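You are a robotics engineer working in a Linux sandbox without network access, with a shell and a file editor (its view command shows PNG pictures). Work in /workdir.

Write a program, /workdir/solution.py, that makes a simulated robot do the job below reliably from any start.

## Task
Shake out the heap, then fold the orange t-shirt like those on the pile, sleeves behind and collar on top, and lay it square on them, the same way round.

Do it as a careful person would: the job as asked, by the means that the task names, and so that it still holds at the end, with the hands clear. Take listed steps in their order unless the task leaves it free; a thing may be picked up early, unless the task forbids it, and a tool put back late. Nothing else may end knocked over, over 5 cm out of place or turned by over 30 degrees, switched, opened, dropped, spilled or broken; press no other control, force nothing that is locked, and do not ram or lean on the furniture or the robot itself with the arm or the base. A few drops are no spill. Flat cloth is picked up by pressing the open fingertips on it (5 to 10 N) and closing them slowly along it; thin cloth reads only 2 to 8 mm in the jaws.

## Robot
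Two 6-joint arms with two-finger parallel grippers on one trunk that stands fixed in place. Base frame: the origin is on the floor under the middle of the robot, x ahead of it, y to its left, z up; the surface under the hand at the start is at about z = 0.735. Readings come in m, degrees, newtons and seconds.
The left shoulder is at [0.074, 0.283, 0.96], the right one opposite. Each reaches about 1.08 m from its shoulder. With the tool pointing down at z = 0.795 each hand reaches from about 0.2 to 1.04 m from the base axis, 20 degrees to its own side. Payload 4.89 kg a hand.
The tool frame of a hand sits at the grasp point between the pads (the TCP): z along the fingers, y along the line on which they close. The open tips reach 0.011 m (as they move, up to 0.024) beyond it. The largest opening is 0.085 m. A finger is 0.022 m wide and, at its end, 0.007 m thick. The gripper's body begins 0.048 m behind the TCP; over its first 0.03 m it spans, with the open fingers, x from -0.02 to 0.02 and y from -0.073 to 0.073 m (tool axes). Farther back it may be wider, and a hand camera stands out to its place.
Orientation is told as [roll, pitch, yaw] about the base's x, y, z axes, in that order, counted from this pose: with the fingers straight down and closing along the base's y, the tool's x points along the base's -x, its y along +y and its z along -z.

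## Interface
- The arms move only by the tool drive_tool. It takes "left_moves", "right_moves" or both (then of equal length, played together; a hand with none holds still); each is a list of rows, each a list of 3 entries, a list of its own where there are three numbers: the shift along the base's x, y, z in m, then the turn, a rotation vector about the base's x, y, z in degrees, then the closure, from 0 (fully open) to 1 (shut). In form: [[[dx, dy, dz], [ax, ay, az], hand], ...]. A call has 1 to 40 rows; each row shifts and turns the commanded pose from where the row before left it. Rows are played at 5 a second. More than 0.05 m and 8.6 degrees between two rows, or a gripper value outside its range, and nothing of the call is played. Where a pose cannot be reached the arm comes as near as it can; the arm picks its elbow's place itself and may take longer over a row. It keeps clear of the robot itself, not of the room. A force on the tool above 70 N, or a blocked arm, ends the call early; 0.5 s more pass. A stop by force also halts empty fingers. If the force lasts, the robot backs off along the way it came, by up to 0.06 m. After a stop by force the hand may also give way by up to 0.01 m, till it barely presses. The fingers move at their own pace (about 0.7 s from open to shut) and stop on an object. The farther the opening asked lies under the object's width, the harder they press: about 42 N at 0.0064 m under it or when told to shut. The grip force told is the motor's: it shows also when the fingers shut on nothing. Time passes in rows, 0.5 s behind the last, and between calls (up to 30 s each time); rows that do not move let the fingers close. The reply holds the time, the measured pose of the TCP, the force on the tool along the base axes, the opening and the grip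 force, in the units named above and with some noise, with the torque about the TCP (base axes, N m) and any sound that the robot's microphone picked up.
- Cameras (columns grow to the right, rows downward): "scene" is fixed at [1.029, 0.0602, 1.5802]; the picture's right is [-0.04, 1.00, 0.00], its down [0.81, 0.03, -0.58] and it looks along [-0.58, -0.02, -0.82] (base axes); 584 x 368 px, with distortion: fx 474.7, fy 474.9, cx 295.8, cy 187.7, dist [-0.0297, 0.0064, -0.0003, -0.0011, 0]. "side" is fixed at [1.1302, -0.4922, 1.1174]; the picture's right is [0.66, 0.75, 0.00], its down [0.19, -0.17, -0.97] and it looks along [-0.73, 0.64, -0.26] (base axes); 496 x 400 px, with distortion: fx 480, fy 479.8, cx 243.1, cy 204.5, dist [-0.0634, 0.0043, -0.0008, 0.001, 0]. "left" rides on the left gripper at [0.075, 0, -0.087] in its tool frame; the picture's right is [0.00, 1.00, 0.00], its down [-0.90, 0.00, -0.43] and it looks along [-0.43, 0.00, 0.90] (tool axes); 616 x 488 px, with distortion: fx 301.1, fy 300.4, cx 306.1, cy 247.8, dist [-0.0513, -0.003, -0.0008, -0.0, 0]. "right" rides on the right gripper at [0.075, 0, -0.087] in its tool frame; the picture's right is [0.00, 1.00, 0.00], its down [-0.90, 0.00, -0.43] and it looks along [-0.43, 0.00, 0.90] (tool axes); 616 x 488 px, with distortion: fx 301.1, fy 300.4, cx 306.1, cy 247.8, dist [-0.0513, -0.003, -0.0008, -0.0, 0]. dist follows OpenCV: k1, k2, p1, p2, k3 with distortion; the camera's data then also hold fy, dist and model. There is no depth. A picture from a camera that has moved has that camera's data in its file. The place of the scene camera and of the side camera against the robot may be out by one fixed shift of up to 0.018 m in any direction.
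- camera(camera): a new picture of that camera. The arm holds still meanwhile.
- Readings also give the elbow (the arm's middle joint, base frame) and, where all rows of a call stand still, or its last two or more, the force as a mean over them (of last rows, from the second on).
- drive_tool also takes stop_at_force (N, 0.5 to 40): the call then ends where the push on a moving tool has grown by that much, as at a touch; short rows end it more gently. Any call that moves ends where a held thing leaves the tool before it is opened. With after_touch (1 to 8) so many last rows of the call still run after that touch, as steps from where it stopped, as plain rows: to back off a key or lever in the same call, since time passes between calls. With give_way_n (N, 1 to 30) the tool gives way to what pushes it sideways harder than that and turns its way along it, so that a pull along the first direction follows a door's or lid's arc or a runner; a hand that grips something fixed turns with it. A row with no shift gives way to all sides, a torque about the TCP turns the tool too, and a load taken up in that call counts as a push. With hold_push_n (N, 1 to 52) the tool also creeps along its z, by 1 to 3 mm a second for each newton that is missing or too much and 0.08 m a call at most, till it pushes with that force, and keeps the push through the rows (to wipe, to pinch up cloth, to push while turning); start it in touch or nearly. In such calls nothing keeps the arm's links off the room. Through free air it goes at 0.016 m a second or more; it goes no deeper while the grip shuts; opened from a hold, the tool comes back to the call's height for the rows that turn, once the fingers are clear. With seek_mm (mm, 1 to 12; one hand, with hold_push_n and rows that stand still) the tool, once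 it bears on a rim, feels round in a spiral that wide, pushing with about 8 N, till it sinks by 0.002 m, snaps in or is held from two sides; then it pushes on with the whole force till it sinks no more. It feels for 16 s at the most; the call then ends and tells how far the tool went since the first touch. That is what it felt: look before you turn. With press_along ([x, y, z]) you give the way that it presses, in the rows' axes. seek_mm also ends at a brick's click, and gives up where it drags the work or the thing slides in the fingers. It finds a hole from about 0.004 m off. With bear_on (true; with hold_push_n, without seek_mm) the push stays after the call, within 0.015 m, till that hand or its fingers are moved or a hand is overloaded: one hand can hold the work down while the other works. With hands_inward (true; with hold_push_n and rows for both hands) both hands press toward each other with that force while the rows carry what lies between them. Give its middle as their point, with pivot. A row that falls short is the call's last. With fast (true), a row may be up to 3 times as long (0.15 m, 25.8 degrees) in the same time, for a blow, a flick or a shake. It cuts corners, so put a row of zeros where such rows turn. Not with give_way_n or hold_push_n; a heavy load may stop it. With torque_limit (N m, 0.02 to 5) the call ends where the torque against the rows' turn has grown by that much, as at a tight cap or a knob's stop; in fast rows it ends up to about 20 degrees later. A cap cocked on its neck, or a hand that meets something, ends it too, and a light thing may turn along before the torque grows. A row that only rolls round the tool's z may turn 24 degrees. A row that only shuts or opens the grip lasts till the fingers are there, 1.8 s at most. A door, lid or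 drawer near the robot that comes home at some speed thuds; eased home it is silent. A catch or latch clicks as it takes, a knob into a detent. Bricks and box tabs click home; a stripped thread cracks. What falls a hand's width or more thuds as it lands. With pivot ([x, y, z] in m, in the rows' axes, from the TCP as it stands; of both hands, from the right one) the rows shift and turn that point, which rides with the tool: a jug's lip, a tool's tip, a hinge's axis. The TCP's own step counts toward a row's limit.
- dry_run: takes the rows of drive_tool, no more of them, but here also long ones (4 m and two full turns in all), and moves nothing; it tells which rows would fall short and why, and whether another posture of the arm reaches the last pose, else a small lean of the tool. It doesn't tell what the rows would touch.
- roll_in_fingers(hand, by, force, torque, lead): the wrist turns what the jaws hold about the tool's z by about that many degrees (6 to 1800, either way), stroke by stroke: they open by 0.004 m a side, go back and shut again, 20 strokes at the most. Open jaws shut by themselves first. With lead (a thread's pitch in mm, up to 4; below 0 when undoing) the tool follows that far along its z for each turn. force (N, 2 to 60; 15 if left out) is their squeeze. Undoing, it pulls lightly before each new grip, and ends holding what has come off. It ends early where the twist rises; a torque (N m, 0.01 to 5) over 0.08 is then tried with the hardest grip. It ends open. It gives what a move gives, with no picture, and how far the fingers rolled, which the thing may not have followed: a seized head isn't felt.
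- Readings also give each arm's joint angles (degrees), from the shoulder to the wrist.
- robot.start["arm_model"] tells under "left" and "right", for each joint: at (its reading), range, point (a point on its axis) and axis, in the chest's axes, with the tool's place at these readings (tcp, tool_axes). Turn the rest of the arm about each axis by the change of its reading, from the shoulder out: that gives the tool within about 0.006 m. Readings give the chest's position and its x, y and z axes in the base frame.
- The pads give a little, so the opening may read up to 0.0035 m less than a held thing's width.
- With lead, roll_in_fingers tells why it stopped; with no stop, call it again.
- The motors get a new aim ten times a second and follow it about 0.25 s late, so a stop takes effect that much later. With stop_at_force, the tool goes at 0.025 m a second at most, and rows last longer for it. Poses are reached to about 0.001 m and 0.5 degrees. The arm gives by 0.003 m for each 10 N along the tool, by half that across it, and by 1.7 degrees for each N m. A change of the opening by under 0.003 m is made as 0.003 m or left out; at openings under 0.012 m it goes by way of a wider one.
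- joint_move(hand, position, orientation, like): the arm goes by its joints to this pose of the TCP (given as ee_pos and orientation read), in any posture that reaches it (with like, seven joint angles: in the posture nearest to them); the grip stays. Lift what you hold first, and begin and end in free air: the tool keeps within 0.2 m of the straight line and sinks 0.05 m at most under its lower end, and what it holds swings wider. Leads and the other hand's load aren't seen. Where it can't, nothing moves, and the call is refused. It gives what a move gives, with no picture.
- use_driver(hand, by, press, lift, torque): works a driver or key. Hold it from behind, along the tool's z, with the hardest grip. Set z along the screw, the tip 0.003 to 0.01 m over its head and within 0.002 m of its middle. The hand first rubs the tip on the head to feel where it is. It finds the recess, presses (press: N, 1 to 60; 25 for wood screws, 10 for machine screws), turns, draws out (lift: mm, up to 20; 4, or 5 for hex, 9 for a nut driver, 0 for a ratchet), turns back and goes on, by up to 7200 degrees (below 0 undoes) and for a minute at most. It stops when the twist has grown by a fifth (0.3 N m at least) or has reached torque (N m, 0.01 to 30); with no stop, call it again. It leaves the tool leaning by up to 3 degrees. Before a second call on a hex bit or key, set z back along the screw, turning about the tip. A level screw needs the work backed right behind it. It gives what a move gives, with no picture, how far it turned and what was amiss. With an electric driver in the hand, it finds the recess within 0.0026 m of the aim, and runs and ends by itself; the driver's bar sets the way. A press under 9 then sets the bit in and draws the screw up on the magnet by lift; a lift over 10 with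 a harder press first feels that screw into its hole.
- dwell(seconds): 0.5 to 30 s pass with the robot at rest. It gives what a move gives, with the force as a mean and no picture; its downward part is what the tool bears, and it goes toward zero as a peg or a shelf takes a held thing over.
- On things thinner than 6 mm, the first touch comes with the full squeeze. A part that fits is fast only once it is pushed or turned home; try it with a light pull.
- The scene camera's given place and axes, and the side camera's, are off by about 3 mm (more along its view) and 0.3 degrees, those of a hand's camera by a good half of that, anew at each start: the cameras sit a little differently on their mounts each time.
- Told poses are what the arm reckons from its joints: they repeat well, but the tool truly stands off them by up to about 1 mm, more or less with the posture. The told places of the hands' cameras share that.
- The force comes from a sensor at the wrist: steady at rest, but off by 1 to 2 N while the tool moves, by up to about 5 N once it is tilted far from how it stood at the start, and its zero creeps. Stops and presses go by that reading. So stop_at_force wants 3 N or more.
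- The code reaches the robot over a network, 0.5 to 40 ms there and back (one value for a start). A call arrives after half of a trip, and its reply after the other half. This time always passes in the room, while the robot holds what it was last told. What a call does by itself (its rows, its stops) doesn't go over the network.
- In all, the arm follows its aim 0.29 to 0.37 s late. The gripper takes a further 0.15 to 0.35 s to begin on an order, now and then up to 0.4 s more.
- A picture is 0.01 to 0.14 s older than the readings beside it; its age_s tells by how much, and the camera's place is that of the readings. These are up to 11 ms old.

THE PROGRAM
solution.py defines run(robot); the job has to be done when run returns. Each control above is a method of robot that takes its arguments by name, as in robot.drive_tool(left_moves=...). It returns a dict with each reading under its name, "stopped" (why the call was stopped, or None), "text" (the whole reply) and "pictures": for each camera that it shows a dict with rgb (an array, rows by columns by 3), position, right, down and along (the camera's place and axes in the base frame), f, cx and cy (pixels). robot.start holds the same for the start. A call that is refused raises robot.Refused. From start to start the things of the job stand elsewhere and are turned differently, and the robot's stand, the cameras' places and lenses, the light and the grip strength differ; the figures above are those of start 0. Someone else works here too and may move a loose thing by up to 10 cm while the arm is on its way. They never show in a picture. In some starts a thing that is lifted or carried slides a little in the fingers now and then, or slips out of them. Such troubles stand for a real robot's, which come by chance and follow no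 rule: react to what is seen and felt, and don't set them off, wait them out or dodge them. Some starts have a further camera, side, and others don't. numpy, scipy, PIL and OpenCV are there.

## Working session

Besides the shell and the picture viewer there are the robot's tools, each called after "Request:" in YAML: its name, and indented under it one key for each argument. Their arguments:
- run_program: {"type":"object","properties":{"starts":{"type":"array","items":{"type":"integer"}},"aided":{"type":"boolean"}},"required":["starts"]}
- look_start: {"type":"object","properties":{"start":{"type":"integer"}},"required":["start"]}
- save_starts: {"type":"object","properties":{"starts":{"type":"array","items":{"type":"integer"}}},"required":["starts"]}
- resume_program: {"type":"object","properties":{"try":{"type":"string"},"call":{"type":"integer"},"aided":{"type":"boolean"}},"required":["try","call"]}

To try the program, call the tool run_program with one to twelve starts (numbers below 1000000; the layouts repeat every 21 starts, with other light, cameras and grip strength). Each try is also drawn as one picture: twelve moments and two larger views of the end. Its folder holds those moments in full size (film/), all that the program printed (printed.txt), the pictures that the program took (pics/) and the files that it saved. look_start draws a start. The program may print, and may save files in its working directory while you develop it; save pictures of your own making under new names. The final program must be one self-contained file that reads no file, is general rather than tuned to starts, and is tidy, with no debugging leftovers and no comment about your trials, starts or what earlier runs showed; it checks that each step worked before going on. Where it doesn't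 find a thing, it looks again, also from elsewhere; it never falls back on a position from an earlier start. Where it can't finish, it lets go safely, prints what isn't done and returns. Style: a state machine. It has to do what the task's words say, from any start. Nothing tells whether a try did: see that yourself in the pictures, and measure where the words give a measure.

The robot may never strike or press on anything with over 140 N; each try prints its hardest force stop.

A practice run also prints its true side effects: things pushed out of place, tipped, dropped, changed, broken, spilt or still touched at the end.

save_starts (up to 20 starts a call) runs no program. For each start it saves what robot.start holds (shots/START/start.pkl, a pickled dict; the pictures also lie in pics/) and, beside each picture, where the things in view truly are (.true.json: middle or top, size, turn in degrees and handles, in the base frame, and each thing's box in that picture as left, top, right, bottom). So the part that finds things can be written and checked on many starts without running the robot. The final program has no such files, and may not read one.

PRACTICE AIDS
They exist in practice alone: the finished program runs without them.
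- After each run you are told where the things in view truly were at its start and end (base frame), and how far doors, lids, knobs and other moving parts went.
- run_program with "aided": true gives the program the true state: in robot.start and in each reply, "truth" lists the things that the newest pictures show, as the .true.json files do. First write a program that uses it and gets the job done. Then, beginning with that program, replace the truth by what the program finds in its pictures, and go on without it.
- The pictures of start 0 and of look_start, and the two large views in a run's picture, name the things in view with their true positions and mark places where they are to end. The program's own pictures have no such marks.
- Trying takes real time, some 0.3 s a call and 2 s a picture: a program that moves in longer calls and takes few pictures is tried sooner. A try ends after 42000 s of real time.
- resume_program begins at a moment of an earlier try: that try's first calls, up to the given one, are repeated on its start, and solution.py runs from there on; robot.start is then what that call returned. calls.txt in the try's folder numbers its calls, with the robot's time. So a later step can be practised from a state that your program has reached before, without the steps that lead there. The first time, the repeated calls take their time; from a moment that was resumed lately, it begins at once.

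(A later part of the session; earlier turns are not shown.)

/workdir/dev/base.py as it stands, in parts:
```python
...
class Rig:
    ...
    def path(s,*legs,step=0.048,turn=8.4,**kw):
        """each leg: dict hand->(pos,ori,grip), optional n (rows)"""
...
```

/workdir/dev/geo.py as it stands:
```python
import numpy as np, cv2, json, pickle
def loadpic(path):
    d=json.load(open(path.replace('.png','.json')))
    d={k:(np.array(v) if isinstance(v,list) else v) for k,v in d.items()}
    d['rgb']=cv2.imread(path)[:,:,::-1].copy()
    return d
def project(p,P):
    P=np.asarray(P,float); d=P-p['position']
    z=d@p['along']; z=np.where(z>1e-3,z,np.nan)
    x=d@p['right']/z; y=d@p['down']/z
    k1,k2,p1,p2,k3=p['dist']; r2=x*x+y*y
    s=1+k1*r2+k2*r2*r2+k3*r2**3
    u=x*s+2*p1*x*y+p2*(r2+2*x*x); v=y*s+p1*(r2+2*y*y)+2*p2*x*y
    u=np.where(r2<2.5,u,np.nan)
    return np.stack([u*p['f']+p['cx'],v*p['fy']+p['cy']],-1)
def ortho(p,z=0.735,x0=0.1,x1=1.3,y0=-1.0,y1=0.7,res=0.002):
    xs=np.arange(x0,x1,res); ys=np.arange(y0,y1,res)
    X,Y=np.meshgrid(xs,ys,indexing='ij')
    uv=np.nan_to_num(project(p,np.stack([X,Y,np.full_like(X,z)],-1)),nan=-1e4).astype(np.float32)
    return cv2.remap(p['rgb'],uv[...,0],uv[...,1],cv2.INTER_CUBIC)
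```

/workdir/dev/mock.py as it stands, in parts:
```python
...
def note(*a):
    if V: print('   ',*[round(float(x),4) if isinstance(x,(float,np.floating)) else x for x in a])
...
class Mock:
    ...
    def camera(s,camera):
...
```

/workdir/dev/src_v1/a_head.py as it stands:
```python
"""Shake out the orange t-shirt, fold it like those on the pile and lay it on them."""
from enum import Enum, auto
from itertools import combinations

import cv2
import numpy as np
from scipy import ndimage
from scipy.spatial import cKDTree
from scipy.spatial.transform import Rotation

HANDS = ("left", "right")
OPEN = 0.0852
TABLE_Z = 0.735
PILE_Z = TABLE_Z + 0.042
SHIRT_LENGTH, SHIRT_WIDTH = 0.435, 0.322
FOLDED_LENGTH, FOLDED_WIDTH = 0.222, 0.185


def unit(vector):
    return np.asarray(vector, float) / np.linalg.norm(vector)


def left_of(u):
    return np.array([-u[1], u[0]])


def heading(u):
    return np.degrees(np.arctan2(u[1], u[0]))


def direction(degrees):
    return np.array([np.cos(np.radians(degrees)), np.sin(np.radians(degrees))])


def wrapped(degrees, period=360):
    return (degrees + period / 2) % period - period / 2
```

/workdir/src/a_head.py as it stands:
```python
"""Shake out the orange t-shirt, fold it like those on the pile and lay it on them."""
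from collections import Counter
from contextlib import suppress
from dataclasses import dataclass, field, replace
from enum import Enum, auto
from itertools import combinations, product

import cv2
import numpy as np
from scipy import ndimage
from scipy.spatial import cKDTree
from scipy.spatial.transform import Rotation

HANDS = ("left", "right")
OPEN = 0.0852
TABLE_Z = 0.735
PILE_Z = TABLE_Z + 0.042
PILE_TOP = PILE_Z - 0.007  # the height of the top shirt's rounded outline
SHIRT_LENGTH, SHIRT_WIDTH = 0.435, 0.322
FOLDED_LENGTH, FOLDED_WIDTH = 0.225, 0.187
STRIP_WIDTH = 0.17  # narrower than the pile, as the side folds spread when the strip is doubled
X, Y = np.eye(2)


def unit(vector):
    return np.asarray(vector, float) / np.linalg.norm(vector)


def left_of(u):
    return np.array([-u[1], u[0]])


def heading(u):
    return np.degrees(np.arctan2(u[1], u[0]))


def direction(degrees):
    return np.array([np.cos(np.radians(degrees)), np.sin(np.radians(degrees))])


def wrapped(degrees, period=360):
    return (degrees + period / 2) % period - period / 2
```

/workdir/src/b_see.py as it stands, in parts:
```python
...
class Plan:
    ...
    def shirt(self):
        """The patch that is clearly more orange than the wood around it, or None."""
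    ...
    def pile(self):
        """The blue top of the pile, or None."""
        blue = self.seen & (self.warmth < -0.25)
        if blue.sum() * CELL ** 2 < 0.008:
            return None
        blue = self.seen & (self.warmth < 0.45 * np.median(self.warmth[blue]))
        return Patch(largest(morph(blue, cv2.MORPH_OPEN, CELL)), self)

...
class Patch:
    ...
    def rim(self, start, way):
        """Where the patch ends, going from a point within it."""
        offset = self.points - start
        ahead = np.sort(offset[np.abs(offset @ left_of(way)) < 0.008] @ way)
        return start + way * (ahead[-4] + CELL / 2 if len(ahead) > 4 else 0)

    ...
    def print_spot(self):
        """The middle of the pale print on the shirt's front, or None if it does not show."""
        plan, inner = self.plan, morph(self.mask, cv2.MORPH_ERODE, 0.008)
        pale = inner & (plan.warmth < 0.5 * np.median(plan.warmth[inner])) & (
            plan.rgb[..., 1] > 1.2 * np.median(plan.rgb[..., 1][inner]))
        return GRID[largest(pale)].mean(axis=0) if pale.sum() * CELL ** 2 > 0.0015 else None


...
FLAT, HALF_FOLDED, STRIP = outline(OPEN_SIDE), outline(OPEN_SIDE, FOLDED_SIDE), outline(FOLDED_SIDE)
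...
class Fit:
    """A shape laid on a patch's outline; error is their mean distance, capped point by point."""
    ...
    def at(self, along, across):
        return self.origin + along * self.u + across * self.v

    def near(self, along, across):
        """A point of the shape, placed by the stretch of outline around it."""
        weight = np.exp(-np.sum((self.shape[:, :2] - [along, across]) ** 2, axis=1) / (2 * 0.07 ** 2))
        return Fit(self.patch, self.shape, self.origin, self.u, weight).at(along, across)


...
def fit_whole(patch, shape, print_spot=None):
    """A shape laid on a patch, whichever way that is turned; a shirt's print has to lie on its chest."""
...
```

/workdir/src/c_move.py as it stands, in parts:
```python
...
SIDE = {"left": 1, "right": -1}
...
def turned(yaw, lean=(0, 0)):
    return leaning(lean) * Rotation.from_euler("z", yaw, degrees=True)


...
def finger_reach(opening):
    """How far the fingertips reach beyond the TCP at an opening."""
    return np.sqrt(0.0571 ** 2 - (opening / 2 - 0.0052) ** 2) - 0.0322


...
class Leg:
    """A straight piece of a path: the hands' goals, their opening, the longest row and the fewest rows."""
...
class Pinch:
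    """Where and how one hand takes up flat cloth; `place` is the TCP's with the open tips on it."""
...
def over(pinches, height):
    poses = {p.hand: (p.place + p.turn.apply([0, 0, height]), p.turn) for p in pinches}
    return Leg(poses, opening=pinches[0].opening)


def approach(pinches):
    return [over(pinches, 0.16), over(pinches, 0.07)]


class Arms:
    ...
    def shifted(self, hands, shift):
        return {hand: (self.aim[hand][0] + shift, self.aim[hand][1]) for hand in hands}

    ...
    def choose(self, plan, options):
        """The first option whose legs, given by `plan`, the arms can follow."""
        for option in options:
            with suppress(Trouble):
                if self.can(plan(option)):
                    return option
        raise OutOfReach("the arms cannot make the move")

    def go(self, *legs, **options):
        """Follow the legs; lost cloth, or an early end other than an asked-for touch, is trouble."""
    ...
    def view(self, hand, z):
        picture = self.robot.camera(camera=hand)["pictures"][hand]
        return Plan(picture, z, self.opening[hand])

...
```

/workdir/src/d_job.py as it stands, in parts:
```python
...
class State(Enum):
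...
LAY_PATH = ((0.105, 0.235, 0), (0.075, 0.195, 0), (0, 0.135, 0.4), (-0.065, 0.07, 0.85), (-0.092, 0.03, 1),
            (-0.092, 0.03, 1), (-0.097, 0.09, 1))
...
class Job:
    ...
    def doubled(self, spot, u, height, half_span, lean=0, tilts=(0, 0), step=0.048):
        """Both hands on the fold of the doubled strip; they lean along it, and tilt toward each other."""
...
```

```bash
cd /workdir; ls runs; ls runs/017_start2 runs/017_start2/film | head -60; cat dev/hook.py; cat dev/pk.py; cat dev/lg.sh; cat dev/mk.sh; cat dev/s1.py; cat dev/piles.py
```

```text
002_start0
003_start0
003_start2
003_start6
004_start6
005_start6
006_start6
007_start6
008_start6
009_start21
009_start22
009_start23
009_start24
009_start25
009_start26
009_start27
009_start28
009_start29
009_start30
010_start0
010_start5
010_start6
011_start6
012_start6
013_start6
014_start6
015_start6
016_start6
017_start10
017_start12
017_start2
017_start5
017_start7
017_start8
runs/017_start2:
calls.txt
film
film.png
log.txt
pics
printed.txt
solution.py

runs/017_start2/film:
00_0s.png
01_17s.png
02_23s.png
03_33s.png
04_45s.png
05_60s.png
06_75s.png
07_92s.png
08_101s.png
09_121s.png
10_129s.png
11_137s.png


# ---- development only
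import time as _time, pickle as _pickle
np.set_printoptions(precision=3, suppress=True, linewidth=200)
_log = open('log.txt', 'a')
def note(*a):
    print(*[round(float(x), 4) if isinstance(x, (float, np.floating)) else x for x in a], file=_log, flush=True)
class _Spy:
    def __init__(s, r):
        s.r = r; s.start = r.start; s.Refused = r.Refused; s.n = 0
    def drive_tool(s, **kw):
        t = _time.time(); L = s.r.drive_tool(**kw); s.n += 1
        hs = [h for h in HANDS if h + '_moves' in kw]
        extra = [l for l in L['text'].split('\n') if ':' not in l[:22] and 'joints allow' not in l]
        note(' #%d t=%.1f r%.0f' % (s.n, L['clock'], _time.time() - t), *[f"{h[0]}{np.array(L[h+'_ee_pos'])}{np.round(L[h+'_orientation']).astype(int)} Fz{L[h+'_force'][2]} o{L[h+'_opening']*1000:.1f} g{L[h+'_gripper_force']:.0f}" for h in hs], L['stopped'] or '', *extra)
        if SNAP and any(kw[h + '_moves'][-1][2] == 1 for h in hs) and L[hs[0] + '_ee_pos'][2] > 0.764:
            s.snap()
        return L
    def snap(s):
        for c in ('side', 'scene'):
            if c in s.start['pictures'] or c == 'scene': s.camera(camera=c, quiet=True)
    def camera(s, quiet=False, **kw):
        L = s.r.camera(**kw); s.n += 1
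        for t in L.get('truth') or []:
            if 'orange' in t['name'] and not quiet: note('   truth', {k: v for k, v in t.items() if k in ('top_z', 'own_corners', 'lies_open', 'neck')})
        return L
    def dry_run(s, **kw):
        L = s.r.dry_run(**kw); s.n += 1
        if 'fall short' in L['text']: note('   dry', L['text'][:260].replace('\n', ' | '))
        return L
    def __getattr__(s, k): return getattr(s.r, k)
SNAP = True
def run(robot):
    spy = _Spy(robot); job = Job(spy)
    if 'setup' in globals(): setup(job)
    job.run(); spy.snap()
# pk.py run...: strip and packet plan views, plus side/scene views of the hang and the lay
exec(open('dev/t6.py').read().split("if __name__")[0])
import re,json
ims=[]
for r in sys.argv[1:]:
    log=open(f'runs/{r}/log.txt').read()
    m=re.findall(r'^pile \[\s*(\S+)\s+(\S+?)\s*\] (\S+)',log[:log.index('== CHECK')],re.M)
    o=np.array([float(m[-1][0]),float(m[-1][1])]); u=direction(float(m[-1][2])) if m else None
    fs=sorted(glob.glob(f'runs/{r}/pics/*.png')); J=[json.load(open(f[:-3]+'json')) for f in fs]
    k=[i for i,f in enumerate(fs) if f.endswith('right.png') and J[i]['position'][2]>1.2 and abs(J[i]['position'][1]-o[1])<0.03 and i>25][0]
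    pl=Plan(loadpic(fs[k]),PILE_Z+0.018)
    ims.append(show(pl,c=o,R=0.16,S=400,lines=[o+PILE[:,:2]@np.vstack([u,left_of(u)])]))
    for f in [f for f in fs[k-8:k] if 'scene' in f][-2:]+[f for f in fs[k-8:k] if 'left' in f][-1:]:
        p=loadpic(f)
        if 'left' in f: ims.append(cv2.resize(p['rgb'][60:360,156:456],(400,400))); continue
        from geo import project
        c=project(p,[*(o+0.05*u),0.86]).astype(int); im=cv2.copyMakeBorder(p['rgb'],200,200,200,200,0)[c[1]+100:c[1]+300,c[0]+100:c[0]+300]
        ims.append(cv2.resize(im,(400,400),interpolation=cv2.INTER_CUBIC))
sheet(ims,4)
#!/bin/bash
# lg.sh run_dir: condensed log
grep -v "truth\|^ #\|   dry" /workdir/runs/$1/log.txt | sed 's/np.float64//g; s/array//g' | awk '/^(LOCATE_PILE|FOLD_LEFT|FOLD_RIGHT) area/{l=$0; next} {if(l){print "     " l; l=""} print}' | cut -c1-${2:-170} | awk '/^==/{printf "%s ", $2; next} {print}'
#!/bin/bash
# mk.sh [extra files]: development build
cd /workdir; cat src/a_head.py src/b_see.py src/c_move.py src/d_job.py dev/hook.py "$@" > solution.py; python3 -m py_compile solution.py; date
def fake(origin,ang):
    f=Fit.__new__(Fit); f.origin=np.array(origin); f.u=direction(ang); f.v=left_of(f.u); return f
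def setup(job):
    job.first=State.STACK; job.hem_x=0.34; job.lane_y=0.043
    job.pile=fake([0.372,-0.346],16.9); job.fit=fake([0.774,0.02],0.8)
    half = FOLDED_WIDTH / 2
    job.shirt=job.arms.view('left',0.739).shirt()
    job.fit=Fit(job.shirt,outline([(-0.015, 0), (-0.011, 0.035), (0, 0.052), (-0.02, half), (-SHIRT_LENGTH, half), (-SHIRT_LENGTH, 0)]),job.fit.origin,job.fit.u)
    chk=job.check
    def check():
        r=chk(); a=job.arms; u=job.pile.u
        for way,yaw in ((-u,heading(u)+180),(job.pile.v,heading(u)+90)):
            pass
        try:
            a.go(Leg({'right':pose('right',job.pile.at(0.02,-0.2),0.16,turned(heading(u)+90,25*job.pile.v))})); a.view('right',0.79)
            a.go(Leg({'right':pose('right',job.pile.at(0.25,0),0.2,turned(heading(u)+90,-40*u))})); a.view('right',0.79)
        except Trouble as e: note(e)
        return r
    job.check=check
PILES=[(0, 0.527, -0.364, 4), (1, 0.414, -0.33, 22), (2, 0.358, -0.414, 8), (3, 0.452, -0.362, 5), (4, 0.433, -0.364, 17), (5, 0.441, -0.456, -27), (6, 0.371, -0.345, 16), (7, 0.591, -0.693, -14), (8, 0.534, -0.225, 13), (9, 0.527, -0.263, -11), (10, 0.616, -0.439, 6), (11, 0.409, -0.495, 24), (12, 0.439, -0.522, 25), (13, 0.418, -0.387, 24), (14, 0.411, -0.433, -32), (15, 0.509, -0.371, -11), (16, 0.383, -0.368, 33), (17, 0.346, -0.361, -4), (18, 0.488, -0.445, 9), (19, 0.451, -0.432, 7)]
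```

View /workdir/start0/pics/000_scene.png

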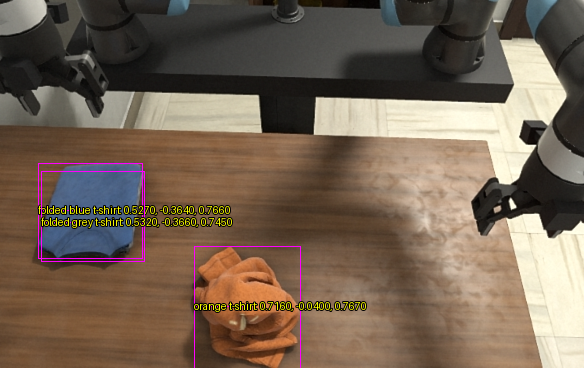

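```bash
cd /workdir; cat dev/t6.py | head -60; python3 dev/pk.py 017_start2 017_start5 017_start12 016_start6; cat runs/017_start2/printed.txt | tail -30
```

```text
import sys,glob,time; sys.path.insert(0,'dev')
from geo import loadpic
exec(open('src/a_head.py').read()+open('src/b_see.py').read())
def show(plan,pts=(),patch=None,c=None,R=0.2,S=300,lines=()):
    im=plan.rgb.copy(); im[~plan.seen]*=0.5; im=im.astype(np.uint8)
    c=patch.centre if c is None else c
    k=S/(2*R); M=np.array([[CELL*k,0,(ORIGIN[1]-c[1]+R)*k],[0,CELL*k,(ORIGIN[0]-c[0]+R)*k]])
    im=cv2.warpAffine(im,M,(S,S),flags=cv2.INTER_CUBIC); px=lambda p:(int(round((p[1]-c[1]+R)*k)),int(round((p[0]-c[0]+R)*k)))
    if patch is not None:
        for p in patch.outline[::2]: cv2.circle(im,px(p),0,(0,255,0),-1)
    for l in lines: cv2.polylines(im,[np.array([px(p) for p in l])],True,(255,255,0),1)
    for p,col in pts: cv2.circle(im,px(p),2,col,-1)
    return im
def sheet(ims,n):
    while len(ims)%n: ims.append(ims[0]*0)
    cv2.imwrite('dev/o.png',np.vstack([np.hstack(ims[i:i+n]) for i in range(0,len(ims),n)])[:,:,::-1])
if __name__=='__main__':
  ims=[]
  for s in range(21,31):
    fs=sorted(glob.glob(f'runs/009_start{s}/pics/*.png')); t=time.time()
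    L=Plan(loadpic(fs[-4]),TABLE_Z); R=Plan(loadpic(fs[-3]),TABLE_Z)
    print(s,R.edge(0,(-0.5,-0.05),(0.55,0.12)),L.edge(0,(-0.2,0.15),(0.55,0.12)),L.edge(1,(0.42,0.8),(0.1,0.75)),[None if p is None else (p.centre.round(3),round(p.area,4),p.whole) for p in (L.shirt(),R.shirt())])
    pl=Plan(loadpic(fs[-1])); p=pl.shirt()
    tr=[l for l in open(f'runs/009_start{s}/printed.txt') if l.startswith('cam')][-1]; tr=eval(tr[tr.index('{'):])
    a=np.array(tr['own_corners'][2][:2]); b=np.array(tr['own_corners'][3][:2]); u=unit(b-a); v=left_of(u)
    ims.append(show(pl,[(q,(0,255,255)) for q in p.corners()]+[(a,(255,0,0)),(b,(255,0,0)),(a-0.01*u-0.012*v,(0,0,255)),(b+0.014*u,(0,0,255))],p,R=0.17,S=340))
  print(time.time()-t)
  sheet(ims,5)
SHAKE_OUT: the shirt has been moved
The shirt lies folded on the pile.Traceback (most recent call last):
  File "/workdir/dev/pk.py", line 7, in <module>
    m=re.findall(r'^pile \[\s*(\S+)\s+(\S+?)\s*\] (\S+)',log[:log.index('== CHECK')],re.M)
                                                              ~~~~~~~~~^^^^^^^^^^^^
ValueError: substring not found
```

View /workdir/dev/o.png

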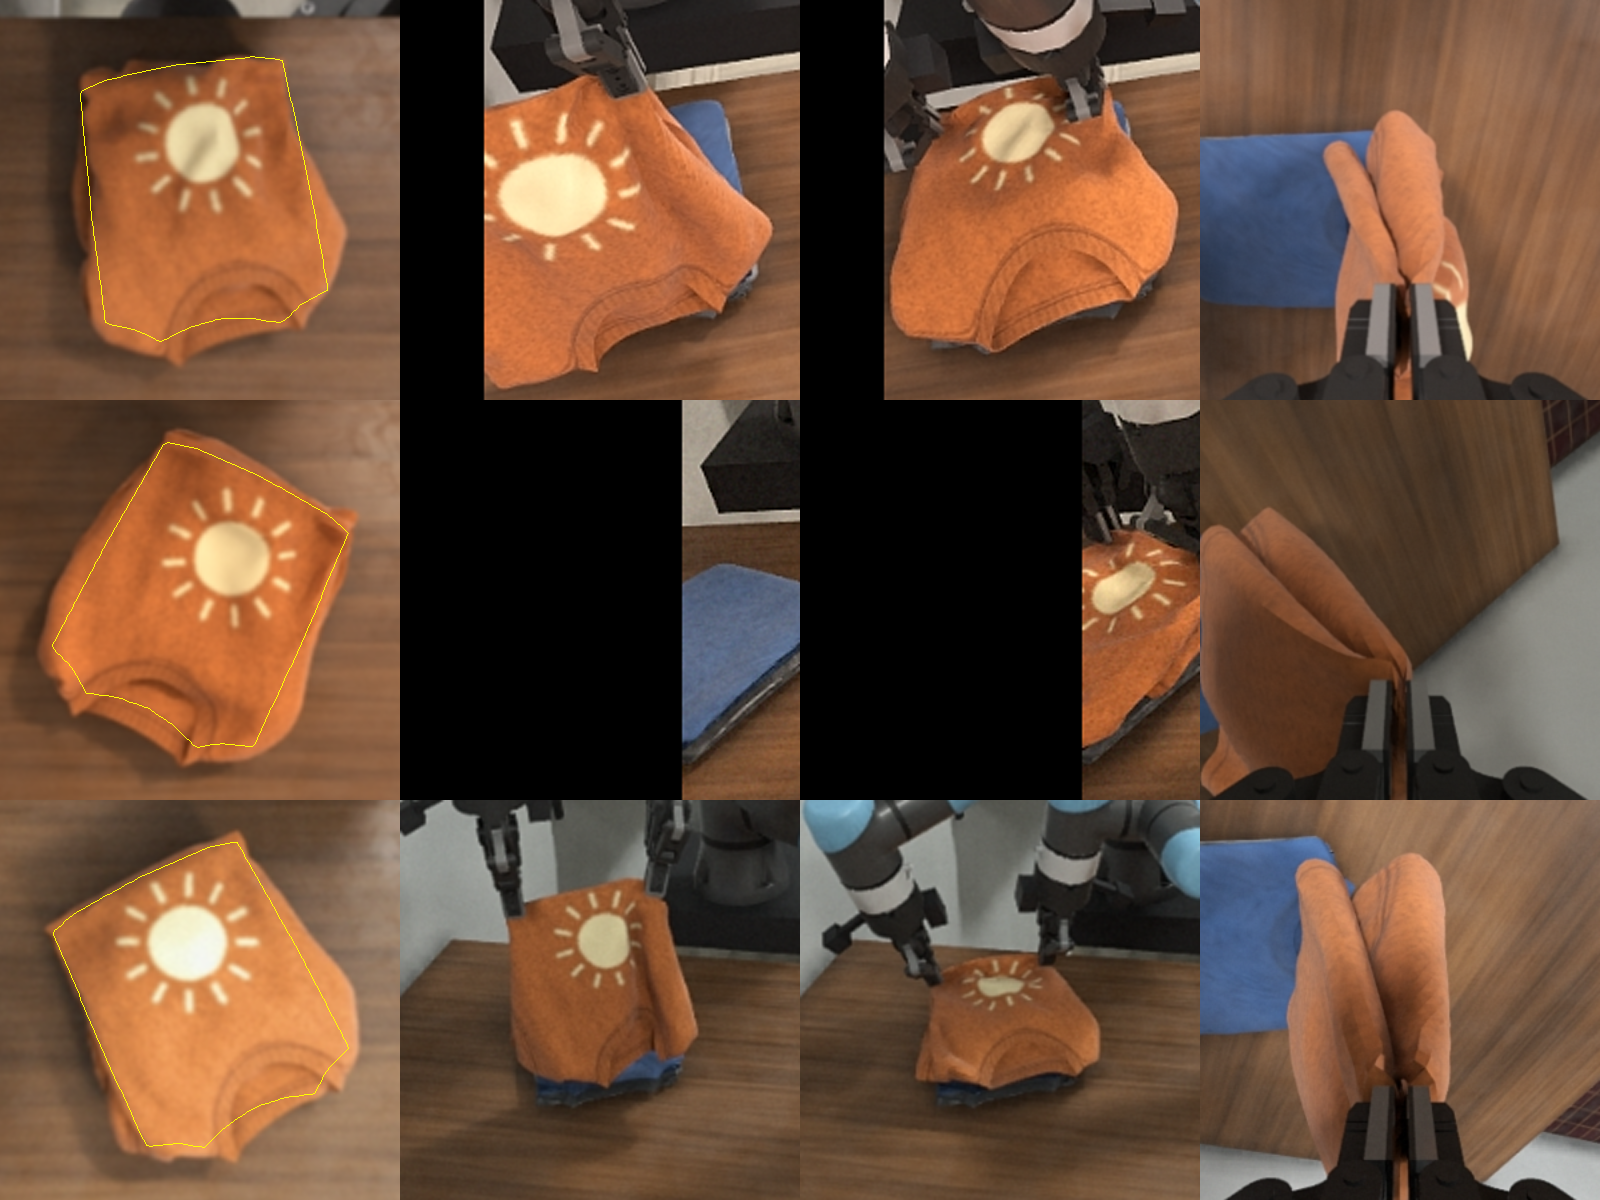

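```bash
cd /workdir; for r in 017_start2 017_start5 017_start12 011_start6; do echo $r $(ls runs/$r/pics | sed 's/.*_//' | sort | uniq -c | tr '\n' ' '); done; grep -n "== STACK" -A32 runs/017_start12/log.txt | head -60 | cut -c1-330; cat dev/geo.py | head -40
```

```text
017_start2 15 left.json 15 left.png 12 right.json 12 right.png 12 scene.json 12 scene.png 12 side.json 12 side.png
017_start5 26 left.json 26 left.png 17 right.json 17 right.png 24 scene.json 24 scene.png 24 side.json 24 side.png
017_start12 25 left.json 25 left.png 18 right.json 18 right.png 26 scene.json 26 scene.png 26 side.json 26 side.png
011_start6 9 left.json 9 left.png 5 right.json 5 right.png 7 scene.json 7 scene.png
83:== STACK
84-option None 0
85- #79 t=98.7 r7 l[0.551 0.04  0.831][  0   0 -90] Fz1.7 o40.1 g0 r[ 0.548 -0.106  0.828][ 0  0 90] Fz0.4 o40.5 g0 
86-   truth {'top_z': 0.767, 'own_corners': [[0.348, -0.012, 0.738], [0.36, -0.04, 0.737], [0.69, 0.022, 0.736], [0.7, -0.029, 0.74]], 'lies_open': 0.48, 'neck': [0.769, -0.028, 0.737]}
87-   truth {'top_z': 0.767, 'own_corners': [[0.348, -0.012, 0.738], [0.36, -0.04, 0.737], [0.69, 0.022, 0.736], [0.7, -0.029, 0.74]], 'lies_open': 0.48, 'neck': [0.769, -0.028, 0.737]}
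88- #82 t=100.4 r14 l[0.551 0.04  0.761][  0   0 -90] Fz4.1 o40.5 g0 r[ 0.548 -0.106  0.76 ][ 0  0 90] Fz3.5 o40.5 g0 
89- #83 t=101.3 r17 l[0.551 0.04  0.76 ][  0   0 -90] Fz5.6 o40.5 g1 r[ 0.549 -0.106  0.759][ 0  0 90] Fz7.3 o40.9 g0 
90- #84 t=102.2 r15 l[0.551 0.04  0.76 ][  0   0 -90] Fz6.3 o40.5 g1 r[ 0.549 -0.106  0.759][ 0  0 90] Fz7.2 o40.9 g1 
91- #85 t=108.2 r122 l[0.551 0.04  0.762][  0   0 -90] Fz8.2 o4.0 g29 r[ 0.548 -0.106  0.761][ 0  0 90] Fz7.5 o4.4 g7 
92- #86 t=110.3 r32 l[0.55  0.041 1.051][  0   0 -90] Fz-0.1 o4.0 g30 r[ 0.548 -0.106  1.049][ 0  0 90] Fz-0.6 o4.4 g8 
93-   dry left hand would fall short: row 4, 5, 6 (row 4: the arm would meet the other arm; short by 0.018 m and 0.0 degrees; another posture of the arm reaches the last pose) | right hand would fall short: row 5, 6 (row 5: the arm would meet the other arm; short by 0.037
94-   dry left hand would fall short: row 4, 5, 6 (row 4: the arm would meet the other arm; short by 0.026 m and 1.0 degrees; another posture of the arm reaches the last pose) | right hand would fall short: row 4, 5, 6 (row 4: the arm would meet the other arm; short by 0.
95-   dry left hand would fall short: row 4, 5 (row 4: the arm would meet the other arm; short by 0.017 m and 0.0 degrees; another posture of the arm reaches the last pose) | right hand would fall short: row 4, 5 (row 4: the arm would meet the other arm; short by 0.008 m 
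96-   dry left hand would fall short: row 4, 5 (row 4: the arm would meet the other arm; short by 0.02 m and 2.0 degrees; another posture of the arm reaches the last pose) | right hand would fall short: row 4, 5 (row 4: the arm would meet the other arm; short by 0.012 m a
97-   dry left hand would fall short: row 5, 6, 7 (row 5: the arm would meet the other arm; short by 0.009 m and 0.0 degrees; another posture of the arm reaches the last pose) | right hand would fall short: row 7 (row 7: the arm would meet the other arm; short by 0.051 m 
98-   dry left hand would fall short: row 5, 6, 7 (row 5: the arm would meet the other arm; short by 0.048 m and 0.0 degrees; another posture of the arm reaches the last pose) | right hand would fall short: row 5, 6, 7 (row 5: the arm would meet the other arm; short by 0.
99-   dry left hand would fall short: row 5, 6, 7 (row 5: the arm would meet the other arm; short by 0.025 m and 0.0 degrees; another posture of the arm reaches the last pose) | right hand would fall short: row 5, 6, 7 (row 5: the arm would meet the other arm; short by 0.
100-   dry left hand would fall short: row 5, 6 (row 5: the arm would meet the other arm; short by 0.048 m and 4.0 degrees; another posture of the arm reaches the last pose) | right hand would fall short: row 5, 6 (row 5: the arm would meet the other arm; short by 0.029 m 
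101-   dry left hand would fall short: row 5, 6 (row 5: the arm would meet the other arm; short by 0.037 m and 2.0 degrees; another posture of the arm reaches the last pose) | right hand would fall short: row 5, 6 (row 5: the arm would meet the other arm; short by 0.025 m 
102-   dry left hand would fall short: row 7 (row 7: the arm would meet the other arm; short by 0.052 m and 2.0 degrees; another posture of the arm reaches the last pose)
103-posture (-16, (12, 12))
104- #100 t=115.1 r61 l[ 0.498 -0.405  1.036][ 10 -18 -65] Fz0.1 o4.0 g30 r[ 0.564 -0.542  1.036][  0   0 116] Fz-0.3 o4.4 g8 
105-   truth {'top_z': 1.034, 'own_corners': [[0.509, -0.445, 0.823], [0.552, -0.553, 0.824], [0.543, -0.497, 0.824], [0.552, -0.476, 0.856]], 'lies_open': 0.12, 'neck': [0.528, -0.444, 0.805]}
106-   truth {'top_z': 1.034, 'own_corners': [[0.508, -0.446, 0.823], [0.551, -0.553, 0.824], [0.544, -0.497, 0.824], [0.551, -0.476, 0.856]], 'lies_open': 0.12, 'neck': [0.527, -0.444, 0.805]}
107-follow [(array([-0.001,  0.003]), np.float64(-0.7), np.float64(0.0013)), (array([0.003, 0.001]), np.float64(0.1), np.float64(0.0027))]
108- #105 t=118.6 r59 l[ 0.331 -0.489  0.831][-16 -12 -60] Fz-0.6 o4.0 g30 r[ 0.395 -0.63   0.829][ 16 -12 113] Fz0.7 o4.4 g8 
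109- #108 t=121.0 r33 l[ 0.327 -0.491  0.891][-16 -12 -60] Fz-1.0 o34.8 g0 r[ 0.391 -0.633  0.889][ 16 -11 113] Fz0.1 o35.2 g0 
110-== CHECK
111- #110 t=126.1 r9 l[0.523 0.383 1.081][0 0 0] Fz0.6 o85.1 g0 r[ 0.525 -0.525  1.133][ 0 12  0] Fz0.1 o84.7 g0 
112-   truth {'top_z': 0.818, 'own_corners': [[0.479, -0.458, 0.778], [0.519, -0.57, 0.779], [0.521, -0.515, 0.78], [0.498, -0.512, 0.785]], 'lies_open': 0.31, 'neck': [0.532, -0.454, 0.778]}
113-packet [-0.113  0.127 -0.107  0.112] [0.24  0.219] 0.8048 [ 0.394 -0.533] None
114-== TAKE_BACK
115- #113 t=128.0 r3 l[0.523 0.383 1.081][0 0 0] Fz0.7 o85.1 g0 r[ 0.518 -0.382  1.077][0 0 0] Fz0.4 o84.7 g0 
import numpy as np, cv2, json, pickle
def loadpic(path):
    d=json.load(open(path.replace('.png','.json')))
    d={k:(np.array(v) if isinstance(v,list) else v) for k,v in d.items()}
    d['rgb']=cv2.imread(path)[:,:,::-1].copy()
    return d
def project(p,P):
    P=np.asarray(P,float); d=P-p['position']
    z=d@p['along']; z=np.where(z>1e-3,z,np.nan)
    x=d@p['right']/z; y=d@p['down']/z
    k1,k2,p1,p2,k3=p['dist']; r2=x*x+y*y
    s=1+k1*r2+k2*r2*r2+k3*r2**3
    u=x*s+2*p1*x*y+p2*(r2+2*x*x); v=y*s+p1*(r2+2*y*y)+2*p2*x*y
    u=np.where(r2<2.5,u,np.nan)
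    return np.stack([u*p['f']+p['cx'],v*p['fy']+p['cy']],-1)
def ortho(p,z=0.735,x0=0.1,x1=1.3,y0=-1.0,y1=0.7,res=0.002):
    xs=np.arange(x0,x1,res); ys=np.arange(y0,y1,res)
    X,Y=np.meshgrid(xs,ys,indexing='ij')
    uv=np.nan_to_num(project(p,np.stack([X,Y,np.full_like(X,z)],-1)),nan=-1e4).astype(np.float32)
    return cv2.remap(p['rgb'],uv[...,0],uv[...,1],cv2.INTER_CUBIC)
```

```bash
cd /workdir; cat shots/0/pics/000_scene.true.json | head -80; sed -n 1,100p runs/017_start12/calls.txt | cut -c1-100 | sed -n 85,100p; grep -n "== " runs/017_start12/log.txt | head -30
```

```text
{"time_s": 0.0, "things": [{"name": "orange t-shirt", "centre": [0.716, -0.04, 0.767], "corners": [[0.82, 0.024, 0.738], [0.774, 0.057, 0.739], [0.595, -0.079, 0.743], [0.665, -0.135, 0.737]], "top_z": 0.846, "own_corners": [[0.717, 0.039, 0.736], [0.72, -0.033, 0.736], [0.614, -0.082, 0.736], [0.797, 0.009, 0.736]], "lies_open": 0.21, "neck": [0.687, -0.122, 0.74], "box": [194, 246, 300, 369]}, {"name": "folded blue t-shirt", "centre": [0.527, -0.364, 0.766], "size": [0.189, 0.229, 0.021], "yaw": -86.0, "tilt": 0, "foot_top_z": [0.756, 0.777], "box": [38, 163, 142, 258]}, {"name": "folded grey t-shirt", "centre": [0.532, -0.366, 0.745], "size": [0.189, 0.229, 0.021], "yaw": -87.0, "tilt": 0, "foot_top_z": [0.733, 0.757], "box": [41, 171, 144, 261]}]}85 108.2 s drive_tool
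86 110.3 s drive_tool
87 110.3 s camera
88 110.4 s camera
89 110.4 s dry_run
90 110.5 s dry_run
91 110.5 s dry_run
92 110.6 s dry_run
93 110.7 s dry_run
94 110.7 s dry_run
95 110.8 s dry_run
96 110.8 s dry_run
97 110.9 s dry_run
98 110.9 s dry_run
99 111.0 s dry_run
100 115.1 s drive_tool
1:== SURVEY
7:== INSPECT
13:== SHAKE_OUT
26:== INSPECT
32:== SPREAD
42:== INSPECT
48:== FOLD_RIGHT
59:== INSPECT
64:== FOLD_LEFT
75:== INSPECT
79:== LOCATE_PILE
83:== STACK
110:== CHECK
114:== TAKE_BACK
122:== INSPECT
128:== SHAKE_OUT
142:== INSPECT
148:== SHAKE_OUT
162:== INSPECT
168:== SHAKE_OUT
174:== RECOVER
175:== INSPECT
181:== SHAKE_OUT
187:== RECOVER
188:== INSPECT
194:== SHAKE_OUT
209:== INSPECT
215:== SHAKE_OUT
221:== RECOVER
222:== INSPECT
```

```bash
cd /workdir; sed -n 1,83p runs/017_start12/log.txt | grep -v truth | cut -c1-220; sed -n 70,80p runs/017_start12/calls.txt; python3 -c "
import json
for s in (12,6,2,5): print(s,json.load(open(f'shots/{s}/pics/000_side.json')) if __import__('os').path.exists(f'shots/{s}/pics/000_side.json') else None)"
```

```text
== SURVEY
 #2 t=2.2 r2 l[0.623 0.15  1.234][ 0 12  0] Fz-0.1 o85.1 g0 r[ 0.533 -0.35   1.234][ 0 12  0] Fz0.3 o85.1 g0 
edges 0.188 0.332 -0.86 lane 0.34 0.0 pile [ 0.441 -0.523] 26.0882
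== INSPECT
 #7 t=5.1 r3 l[0.52  0.381 1.079][0 0 0] Fz1.4 o85.1 g0 r[ 0.687 -0.191  1.054][ 0 12  0] Fz0.5 o85.1 g0 
LOCATE_PILE area 0.0296 error 0.0119 [ 0.269 -0.216] -173.5583 print None [-0.442 -0.226 -0.102  0.104]
FOLD_LEFT area 0.0296 error 0.0135 [0.308 0.044] 149.7632 print None [-0.462 -0.286 -0.078  0.16 ]
FOLD_RIGHT area 0.0296 error 0.0141 [ 0.685 -0.05 ] 20.0627 print None [-0.241 -0.002 -0.19   0.001]
== SHAKE_OUT
option (0, 0) 0
 #10 t=9.0 r4 l[ 0.689 -0.101  0.827][  0   0 -52] Fz-0.5 o42.4 g0 r[ 0.511 -0.244  0.828][  0   0 -78] Fz0.3 o41.6 g0 
 #13 t=10.7 r14 l[ 0.69  -0.101  0.761][  0   0 -52] Fz8.8 o43.1 g2 r[ 0.511 -0.243  0.76 ][  0   0 -78] Fz7.1 o42.0 g1 
 #14 t=12.5 r44 l[ 0.689 -0.102  0.763][  0   0 -51] Fz9.8 o2.1 g30 r[ 0.512 -0.243  0.762][  0   0 -78] Fz6.5 o2.9 g30 
 #15 t=16.0 r62 l[0.51  0.136 1.279][0 0 0] Fz0.5 o2.1 g30 r[ 0.51  -0.135  1.279][  0   0 -27] Fz-0.7 o2.5 g30 
 #18 t=22.0 r76 l[0.51  0.255 1.278][0 0 0] Fz-0.2 o2.1 g30 r[ 0.509 -0.255  1.28 ][  0   0 -27] Fz-0.4 o2.5 g30 stopped in row 7 (right hand): the force on the tool changed by as much as was asked; the commanded pose no
span 0.4944
 #21 t=24.0 r30 l[0.509 0.248 1.28 ][0 0 0] Fz0.6 o2.1 g30 r[ 0.509 -0.248  1.28 ][  0   0 -27] Fz-0.2 o2.5 g30 
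 #24 t=28.4 r59 l[0.71  0.243 0.8  ][0 0 0] Fz1.0 o2.1 g30 r[ 0.71  -0.243  0.799][  0   0 -27] Fz0.1 o2.5 g30 
 #27 t=30.4 r21 l[0.71  0.243 0.85 ][0 0 0] Fz0.3 o23.9 g0 r[ 0.71  -0.243  0.849][  0   0 -27] Fz-0.2 o23.6 g0 
== INSPECT
 #29 t=33.6 r6 l[0.595 0.001 1.245][0 3 0] Fz0.7 o85.1 g0 r[ 0.52  -0.381  1.079][0 0 0] Fz-0.4 o84.7 g0 
LOCATE_PILE area 0.1029 error 0.0193 [0.428 0.102] 140.6883 print None [-0.444  0.013 -0.301  0.186]
FOLD_LEFT area 0.1029 error 0.0147 [ 0.563 -0.282] -83.7249 print None [-0.513 -0.022 -0.09   0.225]
FOLD_RIGHT area 0.1029 error 0.0136 [0.88  0.014] 3.7895 print None [-0.437 -0.131 -0.246  0.247]
== SPREAD
option False 0
 #32 t=37.6 r6 l[0.447 0.139 0.83 ][  0   0 -86] Fz1.5 o30.0 g0 r[ 0.468 -0.166  0.829][ 0  0 94] Fz0.7 o29.6 g0 
 #35 t=39.3 r10 l[0.448 0.139 0.76 ][  0   0 -86] Fz3.5 o30.0 g0 r[ 0.468 -0.166  0.76 ][ 0  0 94] Fz4.9 o30.0 g0 
 #36 t=40.2 r13 l[0.448 0.139 0.76 ][  0   0 -86] Fz6.2 o30.0 g0 r[ 0.469 -0.166  0.76 ][ 0  0 94] Fz7.5 o30.0 g1 
 #37 t=41.9 r27 l[0.449 0.139 0.761][  0   0 -86] Fz7.7 o1.5 g30 r[ 0.469 -0.166  0.761][ 0  0 94] Fz7.3 o1.5 g30 
 #38 t=49.4 r100 l[0.361 0.152 0.781][  0   0 -89] Fz0.4 o1.5 g30 r[ 0.359 -0.152  0.779][ 0  0 90] Fz0.0 o1.5 g29 
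 #41 t=51.7 r21 l[0.36  0.152 0.83 ][  0   0 -89] Fz0.0 o39.5 g0 r[ 0.36  -0.152  0.83 ][ 0  0 90] Fz0.0 o39.5 g0 
== INSPECT
 #43 t=55.0 r5 l[0.586 0.002 1.242][0 6 0] Fz1.4 o84.7 g0 r[ 0.519 -0.381  1.079][0 0 0] Fz-0.7 o85.1 g0 
LOCATE_PILE area 0.141 error 0.02 [0.777 0.005] 1.9867 print [0.608 0.005] [-0.437 -0.001 -0.241  0.193]
FOLD_LEFT area 0.141 error 0.0101 [ 0.778 -0.001] 0.3762 print [0.608 0.005] [-0.437 -0.002 -0.238  0.195]
FOLD_RIGHT area 0.141 error 0.0034 [ 0.779 -0.001] 0.3902 print [0.608 0.005] [-0.438 -0.002 -0.238  0.195]
== FOLD_RIGHT
option (35, 'right') 0
 #46 t=58.3 r4 l[ 0.358 -0.081  0.83 ][0 0 0] Fz1.6 o34.4 g0 r[ 0.744 -0.075  0.829][0 0 0] Fz0.4 o35.2 g0 
 #49 t=60.0 r11 l[ 0.358 -0.081  0.76 ][0 0 0] Fz3.0 o34.8 g0 r[ 0.745 -0.075  0.761][0 0 0] Fz4.1 o35.2 g0 
 #50 t=60.9 r16 l[ 0.358 -0.081  0.76 ][0 0 0] Fz5.5 o34.8 g0 r[ 0.745 -0.075  0.76 ][0 0 0] Fz6.4 o35.2 g1 
 #51 t=61.8 r18 l[ 0.358 -0.081  0.76 ][0 0 0] Fz8.4 o34.8 g0 r[ 0.745 -0.075  0.76 ][0 0 0] Fz6.8 o35.2 g0 
 #52 t=64.3 r52 l[ 0.359 -0.082  0.761][0 0 0] Fz8.9 o2.5 g30 r[ 0.745 -0.076  0.761][0 0 1] Fz6.2 o3.6 g30 
 #53 t=68.7 r81 l[ 0.358 -0.13   0.771][35  0  0] Fz3.4 o2.5 g30 r[ 0.745 -0.125  0.772][35  0  0] Fz1.5 o3.2 g29 
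 #56 t=71.0 r26 l[ 0.359 -0.152  0.821][35  0  0] Fz3.2 o24.3 g0 r[ 0.745 -0.147  0.821][35  0  0] Fz0.9 o24.3 g0 
== INSPECT
 #58 t=74.2 r5 l[ 0.59  -0.001  1.243][0 6 0] Fz0.5 o85.1 g0 r[ 0.519 -0.382  1.079][0 0 0] Fz-0.4 o85.1 g0 
LOCATE_PILE area 0.1056 error 0.0169 [ 0.773 -0.059] -13.75 print [ 0.611 -0.038] [-0.458  0.009 -0.164  0.205]
FOLD_LEFT area 0.1056 error 0.0033 [ 0.778 -0.04 ] -0.39 print [ 0.611 -0.038] [-0.437 -0.003 -0.089  0.224]
== FOLD_LEFT
option (35, 'left') 0
 #61 t=77.6 r6 l[0.746 0.04  0.83 ][0 0 0] Fz1.3 o35.5 g0 r[0.358 0.04  0.829][0 0 0] Fz0.3 o35.5 g0 
 #64 t=79.3 r12 l[0.746 0.04  0.76 ][0 0 0] Fz2.7 o35.5 g0 r[0.359 0.041 0.76 ][0 0 0] Fz6.5 o35.5 g1 
 #65 t=80.2 r13 l[0.746 0.04  0.76 ][0 0 0] Fz4.9 o35.5 g0 r[0.359 0.041 0.76 ][0 0 0] Fz6.6 o35.5 g0 
 #66 t=81.2 r13 l[0.746 0.04  0.759][0 0 0] Fz7.5 o35.5 g0 r[0.359 0.041 0.76 ][0 0 0] Fz6.5 o35.5 g0 
 #67 t=82.9 r34 l[0.746 0.04  0.76 ][0 0 0] Fz6.9 o3.2 g30 r[0.359 0.04  0.761][0 0 0] Fz7.6 o3.6 g30 
 #68 t=86.4 r108 l[0.746 0.061 0.772][-35   0   0] Fz-1.2 o3.2 g30 r[0.359 0.062 0.769][-35   0   0] Fz-0.7 o3.6 g29 
 #71 t=88.6 r31 l[0.747 0.083 0.822][-35   0   0] Fz-0.5 o23.9 g0 r[0.359 0.085 0.819][-35   0   0] Fz-0.9 o24.3 g0 
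== INSPECT
 #73 t=92.0 r5 l[ 0.556 -0.037  1.246][0 3 0] Fz0.8 o85.1 g0 r[ 0.518 -0.382  1.079][0 0 0] Fz-0.3 o85.1 g0 
LOCATE_PILE area 0.0718 error 0.0025 [ 0.778 -0.03 ] 0.1459 print [ 0.614 -0.028] [-0.437 -0.003 -0.087  0.093]
== LOCATE_PILE
 #76 t=95.2 r5 l[0.521 0.382 1.081][0 0 0] Fz1.1 o85.1 g0 r[ 0.52  -0.524  1.055][ 0 12  0] Fz0.3 o85.1 g0 
pile [ 0.44  -0.523] 26.076 0.0012
== STACK
70 86.5 s camera
71 88.6 s drive_tool
72 88.7 s dry_run
73 92.0 s drive_tool
74 92.0 s camera
75 92.2 s dry_run
76 95.2 s drive_tool
77 95.2 s camera
78 95.4 s dry_run
79 98.7 s drive_tool
80 98.7 s camera
12 {'position': [1.1481, -0.4919, 1.1635], 'right': [0.3754, 0.9269, 0.0], 'down': [0.2927, -0.1185, -0.9488], 'along': [-0.8795, 0.3562, -0.3157], 'f': 469.9, 'cx': 243.1, 'cy': 204.5, 'fy': 469.6, 'dist': [-0.0634, 0.0043, -0.0008, 0.001, 0], 'model': 'radial', 'age_s': 0.083}
6 {'position': [0.148, 0.5929, 1.1966], 'right': [-0.8338, -0.5521, 0.0], 'down': [-0.183, 0.2765, -0.9434], 'along': [0.5209, -0.7866, -0.3316], 'f': 505.1, 'cx': 243.1, 'cy': 204.5, 'fy': 504.8, 'dist': [-0.0634, 0.0043, -0.0008, 0.001, 0], 'model': 'radial', 'age_s': 0.035}
2 {'position': [1.473, -0.0176, 1.1168], 'right': [-0.0369, 0.9993, 0.0], 'down': [0.183, 0.0068, -0.9831], 'along': [-0.9824, -0.0363, -0.1832], 'f': 505.1, 'cx': 243.1, 'cy': 204.5, 'fy': 504.8, 'dist': [-0.0634, 0.0043, -0.0008, 0.001, 0], 'model': 'radial', 'age_s': 0.093}
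5 {'position': [0.2394, 0.7038, 1.2306], 'right': [-0.8929, -0.4503, 0.0], 'down': [-0.1475, 0.2924, -0.9448], 'along': [0.4255, -0.8436, -0.3275], 'f': 505.1, 'cx': 243.1, 'cy': 204.5, 'fy': 504.8, 'dist': [-0.0634, 0.0043, -0.0008, 0.001, 0], 'model': 'radial', 'age_s': 0.112}
```

```bash
cd /workdir; cat > dev/x0.py <<'EOF'

SNAP = False
def fake(origin,ang):
    f=Fit.__new__(Fit); f.origin=np.array(origin); f.u=direction(ang); f.v=left_of(f.u); return f
def truth(job,label,cams=('side',),o=None,u=X):
    for c in cams: L=job.robot.r.camera(camera=c)
    for t in L.get('truth') or []:
        if 'orange' in t['name']:
            c=np.array(t['own_corners']); note('  T',label,'top',t['top_z'],'hemgap %.3f cuffgap %.3f'%(np.linalg.norm(c[0]-c[1]),np.linalg.norm(c[2]-c[3])),c.ravel(),t['neck'],t.get('corners'))
def prep(job,pile,ang,wall):
    job.hem_x=0.34; job.lane_y=0.0; job.arms.wall_y=wall
    job.pile=fake(pile,ang)
    job.shirt=job.arms.view('left',0.739).shirt()
    job.fit=fit_whole(job.shirt,STRIP,job.shirt.print_spot())
    job.first=State.STACK
    chk=job.check
    def check():
        chk(); truth(job,'end',('side','scene')); return State.END
    job.check=check
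EOF
cat > dev/x1.py <<'EOF'
P=dict(half=0.05,tilt=12,opening=0.05,press=9,ramp=8)
def setup(job):
    prep(job,[0.44,-0.523],26.08,-0.86)
    self=job; arms=job.arms
    def stack():
        fit=self.fit; half=P['half']; T=(P['tilt'],)*2
        fold = fit.near(0, 0) - 0.222 * fit.u
        edges = [self.shirt.rim(fold, SIDE[hand] * fit.v) for hand in HANDS]
        middle=np.mean(edges,axis=0); note('edges',edges)
        pinches=[]
        for hand in HANDS:
            out=SIDE[hand]*fit.v; yaw=heading(fit.u) - SIDE[hand] * 90
            turn=turned(yaw,-P['tilt']*out); up=turn.apply([0,0,1]); spot=middle+half*out
            clearance = finger_reach(P['opening']) * up[2] + 0.011 * np.linalg.norm(up[:2]) - 0.0005
            pinches.append(Pinch(hand,spot,yaw,P['opening'],np.array([*(spot + 0.012 * up[:2]), TABLE_Z + 0.002 + clearance]),turn))
        arms.go(*approach(pinches))
        rest = {hand: arms.reading[hand + "_force"][2] for hand in HANDS}
        arms.go(over(pinches, 0.012), replace(over(pinches, 0.0), rows=2))
        for _ in range(5):
            push = {hand: arms.reading[hand + "_force"][2] - rest[hand] for hand in HANDS}
            if all(abs(force-P['press'])<2.5 for force in push.values()): break
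            arms.go(Leg({hand: arms.shifted([hand], [0, 0, (push[hand] - P['press']) / 3500])[hand] for hand in HANDS}))
        truth(job,'pressed')
        ops=np.linspace(P['opening'],0,P['ramp']+1)[1:]
        arms.holding=pinches
        arms.go(*(Leg(arms.shifted(HANDS,[0,0,finger_reach(o)-finger_reach(P['opening'])]),opening=o) for o in ops),Leg())
        truth(job,'closed',('left','side'))
        arms.go(self.doubled(middle + 0.01 * fit.u, fit.u, 0.1, half,0,T)); truth(job,'0.1')
        arms.go(self.doubled(middle, fit.u, 0.29, half,0,T)); truth(job,'0.29',('left','scene','side'))
        def lay(lean,margin=0):
            legs = [self.doubled(self.pile.at(along - share * margin, 0), self.pile.u, PILE_Z - TABLE_Z + height,
                             half - share * margin / 2, share * lean, T, 0.03) for along, height, share in LAY_PATH]
            legs[-2].opening, legs[-2].rows = 0.035, 2
            return legs
        lean=arms.choose(lambda l: lay(l,0.01),(0,-8,-16,-24,-32)); note('lean',lean)
        legs=lay(lean)
        arms.go(legs[0],Leg(rows=2)); truth(job,'before',('scene','side'))
        arms.go(*legs[1:-2]); truth(job,'laid',('scene','side'))
        arms.holding=[]; arms.go(*legs[-2:])
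        return State.CHECK
    job.stack=stack
    job.recover=lambda: State.END
EOF
dev/mk.sh dev/x0.py dev/x1.py
```

```text
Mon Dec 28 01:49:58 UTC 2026
```

Request:
resume_program:
  try: "017_start12"
  call: 73
  aided: true

```text
start 12: the program ran to its end; ended at 127 s after 31 calls; force stops 0; side effects: none; picture: runs/018_start12/film.png
truly, at the start (base frame, m): orange t-shirt middle [0.611, -0.178, 0.767], its own corners (two of the hem, then the upper outer ends) [[0.595, -0.1, 0.736], [0.613, -0.171, 0.736], [0.52, -0.24, 0.736], [0.679, -0.113, 0.736]], the middle of its top edge [0.6, -0.264, 0.74], 21% lying open; folded blue t-shirt middle [0.439, -0.522, 0.766], turned -65.0 degrees; folded grey t-shirt middle [0.443, -0.529, 0.745], turned -66.0 degrees
truly, at the end (base frame, m): orange t-shirt middle [0.422, -0.53, 0.794], its own corners (two of the hem, then the upper outer ends) [[0.476, -0.476, 0.78], [0.502, -0.537, 0.781], [0.482, -0.495, 0.786], [0.493, -0.531, 0.796]], the middle of its top edge [0.521, -0.473, 0.78], 28% lying open; folded blue t-shirt middle [0.439, -0.522, 0.766], turned -65.0 degrees; folded grey t-shirt middle [0.443, -0.529, 0.745], turned -66.0 degrees
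The shirt lies folded on the pile.
```

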